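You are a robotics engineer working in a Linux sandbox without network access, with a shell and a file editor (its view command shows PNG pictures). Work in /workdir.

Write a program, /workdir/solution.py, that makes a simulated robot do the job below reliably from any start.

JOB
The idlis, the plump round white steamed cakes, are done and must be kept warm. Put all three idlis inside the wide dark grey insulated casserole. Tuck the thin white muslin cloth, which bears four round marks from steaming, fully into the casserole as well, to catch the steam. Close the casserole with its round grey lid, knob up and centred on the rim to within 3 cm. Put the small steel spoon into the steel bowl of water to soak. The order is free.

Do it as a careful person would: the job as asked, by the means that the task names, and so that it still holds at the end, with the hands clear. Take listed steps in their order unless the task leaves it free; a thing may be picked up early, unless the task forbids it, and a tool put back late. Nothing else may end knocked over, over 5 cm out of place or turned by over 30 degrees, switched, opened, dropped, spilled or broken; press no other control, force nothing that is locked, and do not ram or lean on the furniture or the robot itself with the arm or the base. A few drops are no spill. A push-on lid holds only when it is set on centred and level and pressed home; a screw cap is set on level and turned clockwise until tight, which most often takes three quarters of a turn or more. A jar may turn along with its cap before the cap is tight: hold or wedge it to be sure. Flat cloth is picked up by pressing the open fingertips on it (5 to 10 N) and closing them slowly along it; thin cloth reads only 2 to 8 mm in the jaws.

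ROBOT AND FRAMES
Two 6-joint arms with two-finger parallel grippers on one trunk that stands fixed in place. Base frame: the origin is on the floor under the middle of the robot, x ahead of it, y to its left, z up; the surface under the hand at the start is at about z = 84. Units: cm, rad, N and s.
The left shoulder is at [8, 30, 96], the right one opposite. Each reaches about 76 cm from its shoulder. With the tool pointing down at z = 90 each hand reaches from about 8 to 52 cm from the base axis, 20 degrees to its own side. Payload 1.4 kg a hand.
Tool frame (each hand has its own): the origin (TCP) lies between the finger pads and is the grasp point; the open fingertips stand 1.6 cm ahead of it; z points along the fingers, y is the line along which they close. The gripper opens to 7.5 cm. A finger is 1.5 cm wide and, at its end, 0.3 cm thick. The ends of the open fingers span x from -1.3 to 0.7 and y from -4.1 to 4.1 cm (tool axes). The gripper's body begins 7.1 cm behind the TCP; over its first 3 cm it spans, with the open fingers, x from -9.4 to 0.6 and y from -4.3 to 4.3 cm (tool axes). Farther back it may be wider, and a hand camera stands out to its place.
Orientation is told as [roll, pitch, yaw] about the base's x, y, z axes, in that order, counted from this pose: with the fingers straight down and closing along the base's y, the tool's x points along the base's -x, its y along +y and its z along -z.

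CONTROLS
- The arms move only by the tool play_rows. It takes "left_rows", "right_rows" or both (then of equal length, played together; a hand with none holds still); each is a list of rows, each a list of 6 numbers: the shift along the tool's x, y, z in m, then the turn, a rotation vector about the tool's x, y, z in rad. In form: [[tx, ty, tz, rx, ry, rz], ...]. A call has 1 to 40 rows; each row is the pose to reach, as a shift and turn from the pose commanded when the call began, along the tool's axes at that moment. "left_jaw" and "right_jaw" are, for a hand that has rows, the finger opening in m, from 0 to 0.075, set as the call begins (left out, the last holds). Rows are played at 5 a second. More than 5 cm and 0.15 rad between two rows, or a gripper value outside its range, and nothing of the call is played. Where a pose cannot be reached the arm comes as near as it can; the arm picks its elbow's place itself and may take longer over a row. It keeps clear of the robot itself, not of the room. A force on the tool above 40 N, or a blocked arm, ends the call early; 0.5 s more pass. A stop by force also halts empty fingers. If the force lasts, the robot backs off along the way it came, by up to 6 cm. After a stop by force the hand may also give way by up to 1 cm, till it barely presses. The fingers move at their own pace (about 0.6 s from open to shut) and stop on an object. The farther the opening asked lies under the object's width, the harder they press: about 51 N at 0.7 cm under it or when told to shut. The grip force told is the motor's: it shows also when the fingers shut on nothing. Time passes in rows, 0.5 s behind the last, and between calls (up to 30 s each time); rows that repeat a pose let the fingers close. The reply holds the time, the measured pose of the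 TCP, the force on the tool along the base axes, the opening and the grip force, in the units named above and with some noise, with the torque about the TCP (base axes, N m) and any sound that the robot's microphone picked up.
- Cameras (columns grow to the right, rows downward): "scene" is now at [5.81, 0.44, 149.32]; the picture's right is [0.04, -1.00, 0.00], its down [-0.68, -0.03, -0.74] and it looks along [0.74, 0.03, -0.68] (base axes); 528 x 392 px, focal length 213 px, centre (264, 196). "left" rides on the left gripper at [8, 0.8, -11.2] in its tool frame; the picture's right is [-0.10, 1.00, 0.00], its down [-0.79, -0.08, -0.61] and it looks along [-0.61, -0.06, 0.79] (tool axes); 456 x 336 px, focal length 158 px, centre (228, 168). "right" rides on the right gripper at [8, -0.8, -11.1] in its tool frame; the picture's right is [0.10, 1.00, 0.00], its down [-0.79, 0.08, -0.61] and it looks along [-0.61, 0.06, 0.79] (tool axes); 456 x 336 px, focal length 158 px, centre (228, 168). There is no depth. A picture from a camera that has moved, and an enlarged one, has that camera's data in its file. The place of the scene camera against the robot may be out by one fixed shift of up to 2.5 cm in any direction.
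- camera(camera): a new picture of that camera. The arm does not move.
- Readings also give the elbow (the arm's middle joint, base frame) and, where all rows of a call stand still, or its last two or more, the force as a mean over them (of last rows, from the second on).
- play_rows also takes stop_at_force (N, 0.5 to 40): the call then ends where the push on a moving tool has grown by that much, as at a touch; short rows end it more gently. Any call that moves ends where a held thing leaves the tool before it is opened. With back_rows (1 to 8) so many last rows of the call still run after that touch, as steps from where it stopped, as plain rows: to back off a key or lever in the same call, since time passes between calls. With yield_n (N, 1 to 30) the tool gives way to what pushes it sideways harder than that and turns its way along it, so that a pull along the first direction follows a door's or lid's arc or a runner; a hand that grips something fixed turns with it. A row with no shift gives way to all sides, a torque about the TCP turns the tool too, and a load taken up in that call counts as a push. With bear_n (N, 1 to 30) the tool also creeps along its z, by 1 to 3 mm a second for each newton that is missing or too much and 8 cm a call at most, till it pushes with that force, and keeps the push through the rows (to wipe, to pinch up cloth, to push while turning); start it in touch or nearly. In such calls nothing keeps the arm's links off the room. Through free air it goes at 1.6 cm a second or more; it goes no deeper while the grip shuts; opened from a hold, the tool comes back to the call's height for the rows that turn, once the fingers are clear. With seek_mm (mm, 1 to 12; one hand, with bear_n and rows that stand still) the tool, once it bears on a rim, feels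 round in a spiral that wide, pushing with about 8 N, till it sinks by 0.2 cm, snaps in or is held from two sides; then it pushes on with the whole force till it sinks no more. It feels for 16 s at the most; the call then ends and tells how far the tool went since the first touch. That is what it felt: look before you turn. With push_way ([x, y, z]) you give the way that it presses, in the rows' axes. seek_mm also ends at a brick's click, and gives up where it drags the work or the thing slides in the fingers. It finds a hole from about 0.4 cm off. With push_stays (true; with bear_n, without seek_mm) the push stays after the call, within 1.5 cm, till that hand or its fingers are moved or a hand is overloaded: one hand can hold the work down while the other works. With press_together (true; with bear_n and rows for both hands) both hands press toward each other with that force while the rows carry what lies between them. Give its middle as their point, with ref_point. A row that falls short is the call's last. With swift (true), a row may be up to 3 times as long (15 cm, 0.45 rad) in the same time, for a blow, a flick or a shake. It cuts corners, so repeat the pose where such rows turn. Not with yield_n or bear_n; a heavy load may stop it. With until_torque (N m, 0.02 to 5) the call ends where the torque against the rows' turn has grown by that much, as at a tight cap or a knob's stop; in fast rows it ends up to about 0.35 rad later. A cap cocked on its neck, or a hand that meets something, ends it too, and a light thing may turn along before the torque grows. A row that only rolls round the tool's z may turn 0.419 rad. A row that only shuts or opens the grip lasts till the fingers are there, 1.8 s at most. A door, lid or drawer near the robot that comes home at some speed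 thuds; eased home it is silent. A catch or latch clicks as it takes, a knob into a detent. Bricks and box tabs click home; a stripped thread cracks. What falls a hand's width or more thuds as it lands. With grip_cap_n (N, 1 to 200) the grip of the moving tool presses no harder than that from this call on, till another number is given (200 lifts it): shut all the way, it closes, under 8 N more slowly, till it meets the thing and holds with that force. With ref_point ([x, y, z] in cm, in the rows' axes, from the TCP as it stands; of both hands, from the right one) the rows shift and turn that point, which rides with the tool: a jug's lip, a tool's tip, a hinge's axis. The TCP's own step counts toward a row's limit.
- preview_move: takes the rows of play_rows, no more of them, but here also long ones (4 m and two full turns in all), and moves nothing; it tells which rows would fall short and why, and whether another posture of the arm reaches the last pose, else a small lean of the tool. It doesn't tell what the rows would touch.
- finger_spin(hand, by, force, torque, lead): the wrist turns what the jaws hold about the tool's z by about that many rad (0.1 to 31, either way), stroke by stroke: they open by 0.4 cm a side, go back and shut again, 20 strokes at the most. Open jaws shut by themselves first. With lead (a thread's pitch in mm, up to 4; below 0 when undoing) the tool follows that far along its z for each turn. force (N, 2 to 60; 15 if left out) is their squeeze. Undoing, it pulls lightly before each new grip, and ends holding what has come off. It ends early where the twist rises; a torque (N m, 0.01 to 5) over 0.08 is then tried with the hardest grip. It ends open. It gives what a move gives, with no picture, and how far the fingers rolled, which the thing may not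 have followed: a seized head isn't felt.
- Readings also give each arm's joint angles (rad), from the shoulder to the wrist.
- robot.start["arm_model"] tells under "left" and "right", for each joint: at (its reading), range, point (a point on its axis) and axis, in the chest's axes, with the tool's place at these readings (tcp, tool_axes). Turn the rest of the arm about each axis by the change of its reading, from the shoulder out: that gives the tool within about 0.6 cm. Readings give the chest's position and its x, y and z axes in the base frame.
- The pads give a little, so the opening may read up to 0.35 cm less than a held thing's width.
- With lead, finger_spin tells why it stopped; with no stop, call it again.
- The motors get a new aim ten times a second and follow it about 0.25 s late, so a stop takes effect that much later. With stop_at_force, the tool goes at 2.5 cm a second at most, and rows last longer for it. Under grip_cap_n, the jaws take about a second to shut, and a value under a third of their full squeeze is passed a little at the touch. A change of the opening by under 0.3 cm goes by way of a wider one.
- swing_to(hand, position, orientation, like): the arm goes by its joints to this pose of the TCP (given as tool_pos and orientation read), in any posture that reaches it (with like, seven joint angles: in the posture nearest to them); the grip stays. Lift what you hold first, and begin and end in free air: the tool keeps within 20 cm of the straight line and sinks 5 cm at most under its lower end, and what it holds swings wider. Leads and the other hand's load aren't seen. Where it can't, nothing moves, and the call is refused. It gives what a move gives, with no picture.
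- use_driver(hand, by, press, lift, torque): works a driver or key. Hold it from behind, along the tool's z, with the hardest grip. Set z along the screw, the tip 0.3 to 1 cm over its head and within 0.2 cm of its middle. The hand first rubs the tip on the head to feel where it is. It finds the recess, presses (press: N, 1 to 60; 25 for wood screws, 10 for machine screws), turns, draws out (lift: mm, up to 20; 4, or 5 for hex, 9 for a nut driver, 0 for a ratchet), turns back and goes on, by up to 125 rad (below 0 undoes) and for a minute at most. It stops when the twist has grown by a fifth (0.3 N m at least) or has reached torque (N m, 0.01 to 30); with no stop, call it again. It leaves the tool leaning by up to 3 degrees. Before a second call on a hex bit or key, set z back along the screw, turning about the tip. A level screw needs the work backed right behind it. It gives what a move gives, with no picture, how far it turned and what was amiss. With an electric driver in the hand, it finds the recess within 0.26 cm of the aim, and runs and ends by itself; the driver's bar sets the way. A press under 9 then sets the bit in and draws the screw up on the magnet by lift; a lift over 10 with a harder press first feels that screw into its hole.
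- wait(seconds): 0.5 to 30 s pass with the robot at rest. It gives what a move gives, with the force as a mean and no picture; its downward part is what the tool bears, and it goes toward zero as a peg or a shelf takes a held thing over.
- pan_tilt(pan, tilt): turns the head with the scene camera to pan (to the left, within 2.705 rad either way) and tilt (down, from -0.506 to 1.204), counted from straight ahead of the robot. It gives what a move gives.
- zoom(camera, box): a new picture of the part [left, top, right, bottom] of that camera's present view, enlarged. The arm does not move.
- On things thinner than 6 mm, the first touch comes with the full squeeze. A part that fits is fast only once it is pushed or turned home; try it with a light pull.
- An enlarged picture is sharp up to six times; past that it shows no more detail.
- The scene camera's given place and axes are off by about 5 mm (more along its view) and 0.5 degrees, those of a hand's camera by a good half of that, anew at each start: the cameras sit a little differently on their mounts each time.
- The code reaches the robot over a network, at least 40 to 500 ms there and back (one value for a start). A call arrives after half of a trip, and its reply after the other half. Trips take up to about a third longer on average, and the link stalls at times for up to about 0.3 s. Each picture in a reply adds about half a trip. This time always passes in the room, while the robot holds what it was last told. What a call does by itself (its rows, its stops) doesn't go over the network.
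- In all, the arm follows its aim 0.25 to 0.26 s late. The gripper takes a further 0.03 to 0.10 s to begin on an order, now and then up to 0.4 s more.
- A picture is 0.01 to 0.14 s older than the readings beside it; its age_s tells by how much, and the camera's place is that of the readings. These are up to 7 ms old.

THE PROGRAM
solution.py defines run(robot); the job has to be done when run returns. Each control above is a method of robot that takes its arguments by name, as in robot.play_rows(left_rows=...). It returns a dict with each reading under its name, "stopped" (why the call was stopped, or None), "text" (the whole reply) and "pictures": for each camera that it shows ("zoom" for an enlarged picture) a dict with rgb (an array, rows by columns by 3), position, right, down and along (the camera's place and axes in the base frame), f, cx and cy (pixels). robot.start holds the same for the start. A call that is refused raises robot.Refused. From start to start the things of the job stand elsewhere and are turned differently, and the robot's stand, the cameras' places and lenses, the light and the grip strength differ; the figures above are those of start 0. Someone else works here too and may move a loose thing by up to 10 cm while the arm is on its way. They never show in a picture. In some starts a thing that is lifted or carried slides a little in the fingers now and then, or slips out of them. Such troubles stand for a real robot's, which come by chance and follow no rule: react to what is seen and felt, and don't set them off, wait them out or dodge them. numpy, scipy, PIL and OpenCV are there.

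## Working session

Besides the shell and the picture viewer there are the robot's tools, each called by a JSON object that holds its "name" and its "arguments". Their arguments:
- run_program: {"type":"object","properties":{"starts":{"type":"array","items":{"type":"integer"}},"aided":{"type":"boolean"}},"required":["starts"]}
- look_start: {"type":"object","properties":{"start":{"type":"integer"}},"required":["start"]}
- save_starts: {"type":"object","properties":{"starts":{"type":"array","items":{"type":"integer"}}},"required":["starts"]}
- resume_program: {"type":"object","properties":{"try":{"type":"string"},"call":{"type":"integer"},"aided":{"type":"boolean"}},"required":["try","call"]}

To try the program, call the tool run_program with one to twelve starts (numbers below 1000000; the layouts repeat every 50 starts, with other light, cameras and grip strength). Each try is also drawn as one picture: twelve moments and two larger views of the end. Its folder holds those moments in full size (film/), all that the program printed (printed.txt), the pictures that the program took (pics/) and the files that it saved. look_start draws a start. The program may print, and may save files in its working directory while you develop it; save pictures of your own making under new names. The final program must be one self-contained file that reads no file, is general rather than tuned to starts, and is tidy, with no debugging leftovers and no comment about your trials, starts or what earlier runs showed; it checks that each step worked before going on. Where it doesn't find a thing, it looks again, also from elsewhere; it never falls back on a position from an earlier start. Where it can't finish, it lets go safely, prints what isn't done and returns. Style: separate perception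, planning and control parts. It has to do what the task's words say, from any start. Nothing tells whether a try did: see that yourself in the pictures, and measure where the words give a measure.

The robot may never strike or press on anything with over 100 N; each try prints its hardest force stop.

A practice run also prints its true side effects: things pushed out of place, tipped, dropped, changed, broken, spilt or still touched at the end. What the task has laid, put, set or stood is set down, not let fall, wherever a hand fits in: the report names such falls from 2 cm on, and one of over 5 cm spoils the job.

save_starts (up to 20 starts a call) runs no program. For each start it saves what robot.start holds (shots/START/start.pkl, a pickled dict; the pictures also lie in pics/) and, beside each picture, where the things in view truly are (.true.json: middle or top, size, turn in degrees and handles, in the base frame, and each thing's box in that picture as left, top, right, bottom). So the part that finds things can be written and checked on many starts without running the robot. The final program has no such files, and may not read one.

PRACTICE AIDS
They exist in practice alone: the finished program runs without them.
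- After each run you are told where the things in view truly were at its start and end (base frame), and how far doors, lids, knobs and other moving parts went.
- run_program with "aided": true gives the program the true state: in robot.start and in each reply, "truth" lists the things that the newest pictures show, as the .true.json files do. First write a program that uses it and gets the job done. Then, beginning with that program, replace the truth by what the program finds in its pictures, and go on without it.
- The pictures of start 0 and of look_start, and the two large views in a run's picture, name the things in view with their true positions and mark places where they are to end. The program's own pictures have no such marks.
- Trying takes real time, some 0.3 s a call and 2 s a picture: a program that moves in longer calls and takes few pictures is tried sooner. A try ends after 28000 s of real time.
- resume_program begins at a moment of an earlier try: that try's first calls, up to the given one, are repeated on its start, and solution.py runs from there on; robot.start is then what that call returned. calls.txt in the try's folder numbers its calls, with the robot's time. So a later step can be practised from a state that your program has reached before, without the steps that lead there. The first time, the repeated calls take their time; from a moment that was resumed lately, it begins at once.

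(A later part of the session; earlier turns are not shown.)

```bash
cd /workdir; sed -n 1,700p solution.py
```

```text
"""Keep the idlis warm: idlis and muslin into the casserole, lid on, spoon into the water.

The head camera maps the mottled counter top. Matching each hand picture against that map
gives the true pose of the hand, which the motor readings only roughly tell. Lengths are in
cm, angles in rad, forces in N, all in the base frame unless said otherwise.
"""
import copy
from dataclasses import dataclass

import cv2
import numpy as np
from scipy import ndimage
from scipy.optimize import least_squares
from scipy.signal import fftconvolve
from scipy.spatial import ConvexHull
from scipy.spatial.transform import Rotation

COUNTER_Z = 84.0

CASSEROLE_RADIUS, CASSEROLE_INNER, CASSEROLE_LIP = 14.35, 12.2, 13.93
CASSEROLE_FLOOR_Z, CASSEROLE_SEAT_Z, CASSEROLE_TOP_Z = 85.2, 94.3, 95.0
LID_RADIUS, LID_EDGE_HEIGHT, LID_HEIGHT, KNOB_RADIUS = 13.55, 1.05, 5.9, 2.42
BOWL_RADIUS, BOWL_FLOOR_RADIUS, BOWL_FLOOR_Z, BOWL_TOP_Z = 8.1, 5.6, 84.4, 90.5
IDLI_RADIUS, IDLI_HALF_HEIGHT = 3.7, 1.3
SPOON_LENGTH, SPOON_HEIGHT = 18.9, 1.0

IDLI_COUNT, LID_TOLERANCE = 3, 2.4

JAW_OPEN = 7.5
SECTORS, SIGHT_SPAN = ((60.0, 30.0), (58.0, 0.0), (53.0, -30.0), (55.0, -70.0)), 30.0
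TOOL_DOWN = np.diag([-1.0, 1.0, -1.0])
UP = np.array([0.0, 0.0, 1.0])


class Trouble(Exception):
    """A step did not work out; the message says how."""


class Unseen(Trouble):
    """A thing is not in the pictures."""


class Unreachable(Trouble):
    """No pose of the arm does what is asked."""


def rotation(vector):
    return Rotation.from_rotvec(vector).as_matrix()


def rotvec(matrix):
    return Rotation.from_matrix(matrix).as_rotvec()


def turn_z(angle):
    return rotation(np.multiply.outer(angle, UP))


def unit(v):
    v = np.asarray(v, float)
    return v / (np.linalg.norm(v, axis=-1, keepdims=True) + 1e-12)


def direction(angle):
    return np.stack([np.cos(angle), np.sin(angle)], -1)


def at_height(xy, z):
    xy = np.asarray(xy, float)[..., :2]
    return np.concatenate([xy, np.broadcast_to(z, xy.shape[:-1])[..., None]], -1)


def apart(a, b):
    """Horizontal distance."""
    return np.linalg.norm(np.asarray(a)[..., :2] - np.asarray(b)[..., :2], axis=-1)


# --------------------------------------------------------------------------- perception

class View:
    """A picture with its pinhole camera."""

    def __init__(self, picture):
        self.rgb = np.ascontiguousarray(picture["rgb"], np.uint8)
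        self.position = np.array(picture["position"], float)
        axes = np.array([picture["right"], picture["down"], picture["along"]], float).T
        self.axes = Rotation.from_matrix(axes).as_matrix()
        self.f = float(picture["f"])
        self.centre = np.array([picture["cx"], picture["cy"]], float) - 0.5
        self.clear = np.ones(self.rgb.shape[:2], np.uint8)

    def placed(self, position, axes):
        other = copy.copy(self)
        other.position, other.axes = position, axes
        return other

    def nudged(self, change):
        return self.placed(self.position + change[:3], rotation(change[3:]) @ self.axes)

    def depth(self, points):
        return (np.asarray(points, float) - self.position) @ self.axes[:, 2]

    def project(self, points):
        local = (np.asarray(points, float) - self.position) @ self.axes
        return self.f * local[..., :2] / np.maximum(local[..., 2:], 0.05) + self.centre

    def rays(self, pixels):
        flat = (np.asarray(pixels, float) - self.centre) / self.f
        return np.concatenate([flat, np.ones_like(flat[..., :1])], -1) @ self.axes.T

    def on_plane(self, pixels, z):
        rays = self.rays(pixels)
        return self.position + rays * ((z - self.position[2]) / np.minimum(rays[..., 2:], -1e-3))

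    def seen_on(self, points, z):
        """Where the lines of sight through these points meet the plane at height z."""
        rays = np.asarray(points, float) - self.position
        return self.position + rays * ((z - self.position[2]) / np.minimum(rays[..., 2:], -1e-3))

    def sample(self, points):
        """Colours at a two-dimensional array of points, and which of them are in clear view."""
        uv = self.project(points).astype(np.float32)
        colours = cv2.remap(self.rgb, uv[..., 0], uv[..., 1], cv2.INTER_LINEAR, borderMode=cv2.BORDER_REPLICATE)
        seen = cv2.remap(self.clear, uv[..., 0], uv[..., 1], cv2.INTER_NEAREST) > 0
        return colours.astype(np.float32), seen & (self.depth(points) > 1.0)

    def hide(self, points):
        """Marks the outline of these points as blocked."""
        hull = cv2.convexHull(np.clip(self.project(points), -3000, 3000).astype(np.int32))
        cv2.fillConvexPoly(self.clear, hull, 0)

    def without(self, things):
        """A copy in which the things, given as point sets, are blocked."""
        other = copy.copy(self)
        other.clear = self.clear.copy()
        for points in things:
            if (self.depth(points) > 1.0).sum() > 2:
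                other.hide(points[self.depth(points) > 1.0])
        return other


class Overhead:
    """A view resampled onto a horizontal plane; rows run along x and columns along y."""

    def __init__(self, view, low, high, z, cell, coarsest=0.6):
        self.origin, self.z, self.cell = np.array(low[:2], float), z, cell
        self.shape = tuple(np.round((np.array(high[:2]) - self.origin) / cell).astype(int))
        self.points = at_height(self.xy(np.stack(np.indices(self.shape), -1)), z)
        self.rgb, self.seen = view.sample(self.points)
        depth = np.maximum(view.depth(self.points), 0.1)
        self.grain = np.sqrt(depth ** 3 / max(view.position[2] - z, 0.1)) / view.f
        self.seen &= self.grain < coarsest
        self.light = np.log(self.rgb.mean(-1) + 8.0)

    @classmethod
    def around(cls, view, centre, half, z, cell):
        return cls(view, np.array(centre[:2]) - half, np.array(centre[:2]) + half, z, cell)

    def xy(self, index):
        return self.origin + self.cell * np.asarray(index)

    def smooth(self, image, sigma, mask=None):
        weight = (self.seen if mask is None else mask).astype(np.float32)
        sigma = sigma / self.cell
        total = cv2.GaussianBlur(weight, (0, 0), sigma)
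        return cv2.GaussianBlur(image.astype(np.float32) * weight, (0, 0), sigma) / (total + 1e-5)

    def green(self, sigma=0.3):
        log = np.log(self.rgb + 6.0)
        return self.smooth(log @ np.float32([-0.6, 1.0, -0.4]), sigma)

    def mottle(self, mask):
        """The fine pattern of the surface with light and contrast evened out."""
        detail = self.smooth(self.light, 0.2, mask) - self.smooth(self.light, 0.9, mask)
        return (mask * detail / np.sqrt(self.smooth(detail ** 2, 1.2, mask) + 1e-4)).astype(np.float32)

    def edges(self):
        """Edge field: the phase is twice the gradient's angle and the size saturates at 1."""
        field = 0
        for channel in (self.smooth(self.light, 0.15), 4.0 * self.green()):
            gx, gy = np.gradient(channel, self.cell)
            field = field + (gx + 1j * gy) ** 2
        field = self.smooth(field.real, 0.15) + 1j * self.smooth(field.imag, 0.15)
        return field / (np.abs(field) + 0.08) * ndimage.binary_erosion(self.seen, iterations=2)

    def stencil(self, offsets, weights):
        """A kernel holding the weights at the given offsets from its middle."""
        half = int(np.abs(offsets).max() / self.cell) + 2
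        kernel = np.zeros((2 * half + 1,) * 2, np.result_type(weights, float))
        index = np.round(offsets / self.cell).astype(int) + half
        np.add.at(kernel, (index[:, 0], index[:, 1]), weights)
        return kernel

    def correlate(self, image, offsets, weights):
        return fftconvolve(image, self.stencil(offsets, weights)[::-1, ::-1], mode="same").real

    def ring_match(self, radius):
        """For each cell, how well a circle about it follows edges."""
        angles = np.linspace(0, 2 * np.pi, 720, endpoint=False)
        offsets = radius * direction(angles)
        share = self.correlate(self.seen.astype(float), offsets, np.full(720, 1 / 720))
        return self.correlate(self.edges(), offsets, np.exp(-2j * angles) / 720) / np.maximum(share, 0.6)

    def peaks(self, score, spacing, count):
        best = (score == ndimage.maximum_filter(score, int(2 * spacing / self.cell) + 1)) & (score > 0)
        index = np.argwhere(best)
        return [(self.xy(i), score[tuple(i)]) for i in index[np.argsort(-score[best])[:count]]]


class CounterMap:
    """The counter's mottled pattern seen from above, against which cameras are located."""

    LOW, HIGH, CELL = np.array([26.0, -118.0]), np.array([104.0, 70.0]), 0.2
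    PATCH, FRONT_ROWS = 13, 90

    def __init__(self):
        self.forget()

    def forget(self):
        shape = tuple(np.round((self.HIGH - self.LOW) / self.CELL).astype(int))
        self.pattern = np.zeros(shape, np.float32)
        self.grain = np.full(shape, np.inf)
        self.front = 0

    def add(self, view, things=None):
        """Takes in a head picture. Things are point sets that hide the counter; without them colour decides."""
        top = Overhead(view, self.LOW, self.HIGH, COUNTER_Z, self.CELL)
        green = top.green(0.5)
        typical = np.median(green[top.seen])
        covered = (green < typical - (0.035 if things is None else 0.13)).astype(np.uint8)
        for points in things or []:
            index = (view.seen_on(points, COUNTER_Z)[:, 1::-1] - self.LOW[::-1]) / self.CELL
            cv2.fillConvexPoly(covered, cv2.convexHull(index.astype(np.int32)), 1)
        bare = top.seen & ~ndimage.binary_dilation(covered, iterations=3)
        in_front = (top.seen & (green > typical - 0.035)).sum(1) < 0.3 * top.seen.sum(1)
        self.front = max(self.front, np.flatnonzero(np.r_[True, in_front[:self.FRONT_ROWS]])[-1] + 13)
        bare[:self.front] = False
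        better = bare & (top.grain < self.grain)
        self.pattern[better], self.grain[better] = top.mottle(bare)[better], top.grain[better]

    def matches(self, view, search):
        """Pixels of the view and the counter points that they show."""
        top = Overhead(view, self.LOW, self.HIGH, COUNTER_Z, self.CELL, coarsest=0.45)
        h, s = self.PATCH, int(search / self.CELL)
        glaring = top.smooth(top.light, 0.3) > np.log(215.0)
        pattern = top.mottle(top.seen & ~glaring)
        usable = ndimage.uniform_filter(np.float32(top.seen & ~glaring), 2 * h + 1) > 0.8
        usable &= ndimage.uniform_filter(np.float32(np.isfinite(self.grain)), 2 * h + 1) > 0.7
        spots = np.argwhere(usable[::7, ::7]) * 7
        spots = spots[np.argsort(top.grain[tuple(spots.T)] * np.random.default_rng(0).uniform(0.4, 1, len(spots)))]
        known = np.pad(self.pattern, h + s)
        pattern = np.pad(pattern, h)
        seen, true = [], []
        for i, j in spots[:260]:
            fit = cv2.matchTemplate(known[i:i + 2 * (h + s) + 1, j:j + 2 * (h + s) + 1],
                                    pattern[i:i + 2 * h + 1, j:j + 2 * h + 1], cv2.TM_CCOEFF_NORMED)
            a, b = np.unravel_index(fit.argmax(), fit.shape)
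            if fit[a, b] > 0.45 and 0 < a < 2 * s and 0 < b < 2 * s and pointed(fit[a - 1:a + 2, b - 1:b + 2]):
                seen.append(top.xy([i, j]))
                true.append(top.xy([i + a - s + vertex(fit[a - 1:a + 2, b]), j + b - s + vertex(fit[a, b - 1:b + 2])]))
        seen, true = np.reshape(seen, (-1, 2)), np.reshape(true, (-1, 2))
        return view.project(at_height(seen, COUNTER_Z)), true

    def locate(self, view, shift=1.5, turn=0.06, doubt=1.0):
        """The view with its camera where the pattern says it is, or None.

        Shift and turn are the errors that may be met, and doubt is the share of them that is expected now.
        """
        spread = np.repeat([shift, turn], 3)
        change = np.zeros(6)
        for search in (5.0, 1.6, 0.8):
            pixels, true = self.matches(view.nudged(change), search)
            if len(true) < 12:
                return None

            def miss(c):
                return view.nudged(c).on_plane(pixels, COUNTER_Z)[:, :2] - true

            def residuals(c, scale):
                return np.r_[scale * tamed(miss(c).ravel() / (0.1 * scale)), 4 * c / (doubt * spread)]

            if search > 2:
                change = consensus(miss, spread)
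            for scale in (3.0, 1.0):
                change = least_squares(residuals, change, x_scale=spread, max_nfev=12, args=(scale,)).x
        agreed = np.linalg.norm(miss(change), axis=1) < 0.2
        credible = 3.5 if agreed.sum() * agreed.mean() >= 35 else 0.6
        if agreed.sum() < 20 or agreed.mean() < 0.4 or np.abs(change / spread).max() > credible:
            return None
        return view.nudged(change)


def tamed(residuals):
    """Residuals whose squares grow ever more slowly, so that false matches count little."""
    return np.sign(residuals) * np.sqrt(np.log1p(residuals ** 2))


def pointed(nine):
    """Whether the middle of three by three samples is a peak rather than a ridge."""
    twist = (nine[0, 0] + nine[2, 2] - nine[0, 2] - nine[2, 0]) / 4
    least, most = np.linalg.eigvalsh([[nine[1, 1] * 2 - nine[0, 1] - nine[2, 1], -twist],
                                      [-twist, nine[1, 1] * 2 - nine[1, 0] - nine[1, 2]]])
    return least > 0.12 * most


def vertex(three):
    """Offset of the top of the parabola through three samples."""
    return 0.5 * (three[0] - three[2]) / min(three[0] - 2 * three[1] + three[2], -1e-6)


def consensus(miss, spread, draws=600):
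    """The small camera change on which most matches agree, from random triples of them."""
    base = miss(np.zeros(6))
    slope = np.stack([(miss(step) - base) / 0.05 for step in np.diag(0.05 * spread)], -1)
    picks = np.random.default_rng(0).integers(len(base), size=(draws, 3))
    rows, right = slope[picks].reshape(draws, 6, 6), -base[picks].reshape(draws, 6, 1)
    transposed = rows.transpose(0, 2, 1)
    guesses = np.linalg.solve(transposed @ rows + 0.03 * np.eye(6), transposed @ right)[..., 0]
    left = np.linalg.norm(base + np.einsum("nik,tk->tni", slope, guesses), axis=-1)
    return guesses[np.exp(-(left / 0.4) ** 2).sum(1).argmax()] * spread


def radial_profiles(view, centre, z, radii, count=120):
    """Log brightness along rays from a centre, one ray to a row, and which rays are in clear view."""
    angles = np.linspace(0, 2 * np.pi, count, endpoint=False)
    points = np.asarray(centre)[:2] + direction(angles)[:, None] * radii[None, :, None]
    colours, seen = view.sample(at_height(points, z))
    return angles, colours, seen.all(1)


def fit_circle(view, centre, z, radius, band, feature):
    """Centre, radius and support of the circle along which feature(colours, step) peaks."""
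    size = radius
    for width in (band, band / 2):
        radii = np.arange(size - width, size + width, 0.04)
        angles, colours, seen = radial_profiles(view, centre, z, radii)
        if seen.sum() < 30:
            return np.asarray(centre)[:2], radius, 0.0
< truncated lines 339-401 >
...      return centre
    return None


def find_knob(view, near, span, foot_z=COUNTER_Z, least=1.7):
    """The middle of a level lid whose edge rests at foot_z, from its pale knob and its outline."""
    z = foot_z + LID_HEIGHT
    outline = Overhead.around(view, near, span + LID_RADIUS + 1, foot_z + LID_EDGE_HEIGHT, 0.2)
    rim = ndimage.maximum_filter(outline.ring_match(LID_RADIUS), 7)
    found = []
    for centre, score in ring_candidates(view, near, span, z, KNOB_RADIUS, 12):
        index = np.round((centre - outline.origin) / outline.cell).astype(int)
        found.append((score + rim[tuple(index)], score, centre))
    for total, score, centre in sorted(found, key=lambda f: -f[0])[:2]:
        centre, radius, support = fit_circle(view, centre, z, KNOB_RADIUS, 0.6, darkening)
        if total + support > least and total - score > 0.15 and abs(radius - KNOB_RADIUS) < 0.45:
            return centre
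    return None


@dataclass
class Idli:
    centre: np.ndarray
    outline: np.ndarray


def trace_idli(view, centre, z):
    """The outline of a white round thing on the dark counter, or None."""
    radii = np.arange(1.6, 6.0, 0.04)
    for _ in range(2):
        angles, colours, _ = radial_profiles(view, centre, z, radii, 72)
        points = at_height(centre + direction(angles)[:, None] * radii[None, :, None], z)
        seen = view.sample(points)[1]
        drop = darkening(colours) * ndimage.binary_erosion(seen, np.ones((1, 7)), border_value=1)
        reach = ndimage.median_filter(radii[drop.argmax(1)], 5, mode="wrap")
        index = (drop * (np.abs(radii - reach[:, None]) < 0.3)).argmax(1)
        rays = np.arange(72)
        inside = colours[rays, np.maximum(index - 14, 0)].mean(-1)
        outside = colours[rays, np.minimum(index + 14, len(radii) - 1)].mean(-1)
        good = (outside < 0.85 * inside) & seen[rays, np.minimum(index + 5, len(radii) - 1)]
        if good.mean() < max(0.7 * seen[:, radii.searchsorted(IDLI_RADIUS + 0.8)].mean(), 0.5):
            return None
        outline = points[rays, index, :2][good]
        centre = least_squares(lambda c: apart(outline, c) - c[2], np.r_[centre, IDLI_RADIUS]).x[:2]
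    sizes = apart(outline, centre)
    body = disc_level(view, centre, z, 0.0, 2.4).mean(-1)
    ground = np.median(disc_level(view, centre, z, 4.9, 5.6).mean(-1)) / np.median(body)
    if 3.0 < sizes.mean() < 4.5 and np.percentile(body, 5) > 0.7 * np.median(body) and ground < min(0.78, 1.03 - sizes.std()):
        return Idli(centre, outline)
    return None


def find_idlis(view, near, span, rest_z=COUNTER_Z):
    z = rest_z + IDLI_HALF_HEIGHT
    top = Overhead.around(view, near, span + 7, z, 0.25)
    blob = (top.smooth(top.light, 1.6) - top.smooth(top.light, 4.0)) * top.seen * (apart(top.points, near) < span)
    idlis = []
    for centre, score in top.peaks(blob, 2.5, 14):
        idli = trace_idli(view, centre, z) if score > 0.08 else None
        if idli is not None and all(apart(idli.centre, other.centre) > 4 for other in idlis):
            idlis.append(idli)
    return idlis


@dataclass
class Spoon:
    centre: np.ndarray
    heading: float


SPOON_STATIONS = np.array([-9.45, -9.0, -7.5, -4.0, 0.0, 2.8, 3.4, 4.2, 5.2, 6.2, 7.4, 8.6, 9.2, 9.45])
SPOON_HALF_WIDTHS = np.array([0.1, 0.55, 0.68, 0.55, 0.4, 0.35, 0.75, 1.5, 1.88, 1.95, 1.75, 1.2, 0.6, 0.1])
SPOON_HEIGHTS = np.array([0.35, 0.35, 0.35, 0.8, 1.45, 1.7, 1.55, 1.5, 1.42, 1.35, 1.25, 1.1, 1.05, 1.0])


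def find_spoon(view, near, span, least=0.78):
    """The spoon's middle and the heading from its handle to its head."""
    along = np.linspace(-9.4, 9.4, 150)
    half = np.interp(along, SPOON_STATIONS, SPOON_HALF_WIDTHS)
    heights = np.tile(COUNTER_Z + np.interp(along, SPOON_STATIONS, SPOON_HEIGHTS), 6)
    side = along + 1j * half
    normal = 1j * np.gradient(side) / np.abs(np.gradient(side))
    border, normals = np.r_[side, side.conj()], np.r_[normal, normal.conj()]
    model = np.r_[border, along + 0.5j * half, along - 0.5j * half, border + 0.7 * normals]

    def best(top, headings, centre, limit):
        edges, green = top.edges(), top.green(0.2)
        found = []
        for heading in headings:
            spin = np.exp(1j * heading)
            points = at_height(centre[:2] + np.c_[(model * spin).real, (model * spin).imag], heights)
            flat = view.seen_on(points, top.z)[:, :2] - centre[:2]
            shape = top.correlate(edges, flat[:300], (normals * spin).conj() ** 2 / 300)
            colour = top.correlate(green, flat[300:], np.repeat([-1, 1], 300) / 300)
            score = (shape + np.clip(6 * colour, -0.25, 0.25)) * (apart(top.points, centre) < limit)
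            index = np.unravel_index(score.argmax(), top.shape)
            found.append((score[index], heading, top.xy(index)))
        return max(found, key=lambda f: f[0])

    z = COUNTER_Z + SPOON_HEIGHT
    _, heading, centre = best(Overhead.around(view, near, span + 10, z, 0.25), np.radians(np.arange(0, 360, 4)),
                              np.asarray(near), span)
    fine = Overhead.around(view, centre, 13, z, 0.1)
    score, heading, centre = best(fine, heading + np.radians(np.r_[-4:4.1, 177:183.1]), centre, min(span, 2.5))
    return Spoon(centre, heading) if score > least else None


FINGERTIPS = np.array([[0.55, -3.98, 1.6], [0.55, 3.98, 1.6]])


def fingertip_pixels(view, expected):
    """The pixels of the two dark fingertips, which point up in the picture, or None."""
    light = cv2.GaussianBlur(np.log(view.rgb.mean(-1) + 8), (0, 0), 1.0)
    size = view.f / 158.0
    tips = []
    for (u, v), outward in zip(expected, (-1, 1)):
        left, top = int(u - 16 * size), int(v - 14 * size)
        window = light[top:int(v + 30 * size), left:int(u + 16 * size)]
        seed = (int(26 * size + v - top), int(u - left + outward * 7 * size))
        dark, ground = window[seed], np.median(window[:int(10 * size)])
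        labels, _ = ndimage.label(window < np.log((np.exp(dark) + np.exp(ground)) / 2))
        rows, columns = np.nonzero(labels == labels[seed])
        if ground < dark + 0.35 or rows.min() == 0:
            return None
        end = rows < rows.min() + 1.5 * size
        tips.append([left + columns[end].mean(), top + rows.min() - 0.5])
    return np.array(tips)


def mount_shift(view):
    """How far the hand camera sits from its told place; the view is in tool axes with the jaws open."""
    pixels = fingertip_pixels(view, view.project(FINGERTIPS))
    if pixels is None:
        return None
    fit = least_squares(lambda d: (view.placed(view.position + d, view.axes).project(FINGERTIPS) - pixels).ravel(),
                        np.zeros(3))
    return fit.x if np.linalg.norm(fit.x) < 1.0 and np.abs(fit.fun).max() < view.f / 120 else None


def measure_casserole(view, centre):
    """The measure functions give a ring's view, height, true radius and measured radius."""
    return view, CASSEROLE_TOP_Z, CASSEROLE_LIP, fit_lip(view, centre)[1]


def measure_bowl(view, centre):
    return view, BOWL_TOP_Z, BOWL_RADIUS, fit_circle(view, centre, BOWL_TOP_Z, BOWL_RADIUS, 0.5, darkening)[1]


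def measure_lid(view, centre):
    z = COUNTER_Z + LID_EDGE_HEIGHT
    return view, z, LID_RADIUS, fit_circle(view, centre, z, LID_RADIUS, 0.8, greening)[1]


def height_error(rings):
    """How much too high the head camera is told to be, from (view, z, true radius, measured radius) of rings."""
    errors = [(view.position[2] - z) * (1 - true / measured) for view, z, true, measured in rings]
    return float(np.clip(np.average(errors, weights=[ring[2] for ring in rings]), -3.0, 3.0))


def cylinder(centre, radius, low, high):
    """Points on the two rims of an upright cylinder."""
    ring = np.asarray(centre)[:2] + radius * direction(np.linspace(0, 2 * np.pi, 24, endpoint=False))
    return np.r_[at_height(ring, low), at_height(ring, high)]


def depth_within(patch, points):
    """How far inside the outline of a patch of points each of the given points lies."""
    faces = ConvexHull(patch).equations
    return -(np.asarray(points)[..., :2] @ faces[:, :2].T + faces[:, 2]).max(-1)


def pale_patches(view, near, span, least=0.65, lid=None):
    """The large pale patches on the counter, each as the points covering it and how much it looks like muslin.

    With a lid given, they are sought on that lid and beside it.
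    """
    height, contrast, area = (0.3, 0.8, 70.0) if lid is None else (2.3, 0.65, 40.0)
    top = Overhead.around(view, near, span + 14, COUNTER_Z + height, 0.25)
    if top.seen.sum() < 500:
        return []
    light = top.smooth(top.light, 0.2)
    log = np.log(top.rgb + 6.0)
    blue = top.smooth(log[..., 2] - log[..., 0], 0.4)
    dark = top.seen & (light < np.percentile(light[top.seen], 25))
    change = np.linalg.norm(np.gradient(light, top.cell) + np.gradient(4.0 * top.green(), top.cell), axis=0)
    even = ndimage.binary_opening(top.seen & (change < 0.33), iterations=2)
    on_lid = top.seen & (lid is not None and apart(top.points, lid) < LID_RADIUS + 0.5)
    bare = ndimage.binary_propagation(even & dark, mask=even & ~on_lid)  # glare has no outline
    if on_lid.any():
        bare |= on_lid & (light < np.percentile(light[on_lid], 15) + 0.6)
    pale = top.seen & ~bare & (light > np.median(light[dark]) + contrast) & (blue > np.median(blue[dark]) - 0.15)
    labels, count = ndimage.label(ndimage.binary_opening(ndimage.binary_fill_holes(pale), iterations=2))
    patches = []
    for label in range(1, count + 1):
        patch = labels == label
        points = top.points[patch][:, :2]
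        if len(points) * top.cell ** 2 < area or apart(points.mean(0), near) > span:
            continue
        border = ndimage.binary_dilation(patch, iterations=5) & ~ndimage.binary_dilation(patch, iterations=2)
        outlined = np.mean((top.seen & (light < top.smooth(light, 1.0, patch) - 0.3))[border])
        rough = np.mean(np.abs(light - top.smooth(light, 0.8, patch))[patch])
        if outlined > least:
            patches.append((points, np.percentile(blue[patch], 75) - 2 * rough + min(len(points) * top.cell ** 2, 200) / 1000))
    return patches


class Mouth:
    """What a view shows in the plane of a vessel's rim, kept to tell later what has come into it or onto it."""

    def __init__(self, view, centre, inner, outer, z):
        top = Overhead.around(view, centre, round(outer) + 1.0, z, 0.2)
        self.view, self.centre, self.z = view, centre, z
        self.offsets = top.points[..., :2] - centre
        self.inside = top.seen & (np.linalg.norm(self.offsets, axis=-1) < inner - 0.3)
        self.colour = np.stack([top.smooth(np.log(top.rgb[..., c] + 20.0), 0.15) for c in range(3)], -1)
        dark_band = centre + 0.75 * unit(view.position[:2] - centre)  # the far inner and the near outer wall
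        self.angles, colours, self.rim_seen = radial_profiles(view, dark_band, z, outer + np.linspace(-1.05, 0.65, 24), 72)
        self.rim = np.log(colours.mean(-1) + 20.0).mean(1)
        self.light = np.log(view.rgb.mean(-1) + 20.0).mean()

    def arrival(self, before, z):
        """The offset from the vessel's middle of what has come to lie in it at height z, or None."""
        drift = 1.2 * (self.light - before.light)
        change = np.maximum(self.colour - ndimage.maximum_filter(before.colour, (5, 5, 1)) - max(drift, 0),
                            ndimage.minimum_filter(before.colour, (5, 5, 1)) + min(drift, 0) - self.colour).max(-1)
        cells = self.offsets[ndimage.binary_opening(change > 0.07) & self.inside & before.inside]
        if len(cells) < 40:
            return None
        return self.view.seen_on(at_height(self.centre + np.median(cells, axis=0), self.z), z)[:2] - self.centre

    def draped(self, before):
        """The bearing at which something pale has come to lie on the rim, or None."""
        gain = self.rim - before.rim
        gain = ndimage.uniform_filter1d((gain - np.median(gain)) * (self.rim_seen & before.rim_seen), 3, mode="wrap")
        if gain.max() < 0.4:
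            return None
        return self.angles[ndimage.uniform_filter1d(gain, 5, mode="wrap").argmax()]


def looks_the_same(view, earlier, patch):
    """Whether two views show the same at a patch of points on the counter."""
    now, then = (np.log(v.sample(at_height(patch[None], COUNTER_Z))[0].mean(-1) + 20.0) for v in (view, earlier))
    return np.median(np.abs(now - then)) < 0.35


def foot_unchanged(view, earlier, centre):
    """Whether the casserole's steel foot, which shows even when the rim is covered, is where it was earlier."""
    toward = earlier.position[:2] - centre
    rays = direction(np.arctan2(toward[1], toward[0]) + np.linspace(-1.0, 1.0, 60))
    points = at_height(centre + rays[:, None] * np.arange(12.0, 15.0, 0.06)[None, :, None], COUNTER_Z + 1.0)
    details, seen = [], True
    for colours, in_view in (view.sample(points), earlier.sample(points)):
        light = np.log(colours.mean(-1) + 20.0)
        details.append(ndimage.gaussian_filter1d(light, 2.5, axis=1, order=1, mode="nearest"))
        seen = seen & ndimage.binary_erosion(in_view, np.ones((1, 9)), border_value=1)
    a, b = (detail[seen] for detail in details)
    likeness = a @ b / (np.linalg.norm(a) * np.linalg.norm(b) + 1e-9)
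    return likeness > 0.55


def hand_outline(opening):
    """Point sets in tool axes whose outlines cover the hand in its own camera's picture."""
    half = opening / 2
    finger = np.array([[0.8, -0.1, 1.8], [0.8, 0.5, 1.8], [-1.2, -0.1, 1.8], [0.8, -0.1, -7.0], [0.8, 2.7, -4.0],
                       [0.8, 2.7, -7.0], [-9.8, -0.1, -3.9], [-9.8, 2.7, -3.9]]) + [0, half, 0]
    body = np.array([[x, y, z] for x in (-9.8, 0.9) for y in (-6.4, 6.4) for z in (-4.6, -16.0)])
    return finger, finger * [1, -1, 1], body


def place_of(thing):
    return np.atleast_2d(getattr(thing, "centre", thing)).mean(0)


def first(*options):
    return next((option for option in options if option is not None), None)


def facing(sights, place):
    """Of a list of (view, middle of its area), the view that shows a place best."""
    return min(sights, key=lambda sight: apart(sight[1], place))[0]


def search(finder, sights):
    """The first find in a list of (view, middle of its area), measured again in the view that faces it best."""
    for view, middle in sights:
        found = finder(view, middle, SIGHT_SPAN)
        if found is not None:
            best = facing(sights, place_of(found))
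            better = None if best is view else finder(best, place_of(found), 3.0)
            return found if better is None else better
    return None


class Scene:
    """Where the things of the job were last seen."""

    def __init__(self):
        self.casserole = self.casserole_view = self.bowl = self.lid = self.spoon = self.cloth = self.first_look = None
        self.lid_foot, self.lid_seen, self.cloth_on_lid = COUNTER_Z, False, False
        self.idlis, self.stowed, self.clutter, self.sights = [], [], [], []
```

```bash
cd /workdir; cut -c1-150 runs/031_start240/calls.txt | sed -n 85,260p
```

```text
85 214.9 s play_rows
86 216.4 s play_rows
87 217.5 s play_rows
88 220.6 s play_rows
89 225.3 s play_rows
90 226.4 s play_rows
91 228.0 s play_rows
92 234.1 s play_rows
93 236.2 s pan_tilt
94 236.4 s zoom
95 239.0 s pan_tilt
96 239.2 s zoom
97 241.7 s pan_tilt
98 241.9 s zoom
99 244.5 s pan_tilt
100 244.7 s zoom
101 252.4 s play_rows
102 252.6 s camera
103 256.8 s play_rows
104 257.0 s camera
105 260.4 s play_rows
106 261.7 s play_rows
107 263.0 s play_rows
108 266.1 s play_rows
109 270.8 s play_rows
110 271.9 s play_rows
111 273.6 s play_rows
112 279.8 s play_rows
113 281.9 s pan_tilt
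114 282.1 s zoom
115 284.6 s pan_tilt
116 284.9 s zoom
117 287.6 s pan_tilt
118 287.8 s zoom
119 290.4 s pan_tilt
120 290.6 s zoom
121 299.0 s play_rows
122 299.2 s camera
123 303.3 s play_rows
124 303.5 s camera
125 307.2 s play_rows
126 308.7 s play_rows
127 310.0 s play_rows
128 313.1 s play_rows
129 317.6 s play_rows
130 318.9 s play_rows
131 320.4 s play_rows
132 326.6 s play_rows
133 328.7 s pan_tilt
134 328.9 s zoom
135 331.4 s pan_tilt
136 331.6 s zoom
137 334.1 s pan_tilt
138 334.3 s zoom
139 336.8 s pan_tilt
140 337.0 s zoom
141 345.0 s play_rows
142 345.2 s camera
143 349.2 s play_rows
144 349.4 s camera
145 353.0 s play_rows
146 354.5 s play_rows
147 355.6 s play_rows
148 358.8 s play_rows
149 364.0 s play_rows
150 365.1 s play_rows
151 368.4 s play_rows
152 371.3 s play_rows
153 374.4 s play_rows
154 376.9 s play_rows
155 379.5 s play_rows
156 379.7 s zoom
157 385.6 s play_rows
158 387.1 s pan_tilt
159 387.3 s zoom
160 391.6 s play_rows
161 394.7 s play_rows
162 397.2 s play_rows
163 399.9 s play_rows
164 405.4 s play_rows
165 407.3 s pan_tilt
166 407.5 s zoom
167 410.1 s pan_tilt
168 410.3 s zoom
169 413.0 s pan_tilt
170 413.2 s zoom
171 415.6 s pan_tilt
172 415.9 s zoom
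173 423.9 s play_rows
174 424.1 s camera
175 427.5 s play_rows
176 427.7 s camera
177 432.0 s play_rows
178 432.1 s camera
179 434.5 s play_rows
180 436.2 s play_rows
181 438.4 s play_rows
182 445.5 s play_rows
183 446.9 s pan_tilt
184 447.1 s zoom
185 448.5 s camera
186 451.3 s play_rows
187 451.5 s camera
188 454.4 s play_rows
189 457.8 s play_rows
190 459.5 s play_rows
191 462.8 s play_rows
192 468.5 s play_rows
193 470.4 s pan_tilt
194 470.6 s zoom
195 473.1 s pan_tilt
196 473.3 s zoom
197 476.0 s pan_tilt
198 476.2 s zoom
199 478.6 s pan_tilt
200 478.8 s zoom
201 490.5 s pan_tilt
202 490.7 s zoom
203 499.4 s play_rows
204 499.6 s camera
205 506.2 s play_rows
206 506.4 s camera
207 510.7 s play_rows
208 513.4 s play_rows
209 515.1 s play_rows
210 517.2 s play_rows
211 523.8 s play_rows
212 524.0 s camera
213 525.3 s zoom
214 528.1 s play_rows
215 530.5 s play_rows
216 533.0 s play_rows
217 535.5 s play_rows
218 541.1 s play_rows
219 546.6 s play_rows
220 548.1 s pan_tilt
221 548.3 s zoom
222 550.9 s pan_tilt
223 551.1 s zoom
224 553.4 s pan_tilt
225 553.6 s zoom
226 556.3 s pan_tilt
227 556.5 s zoom
```

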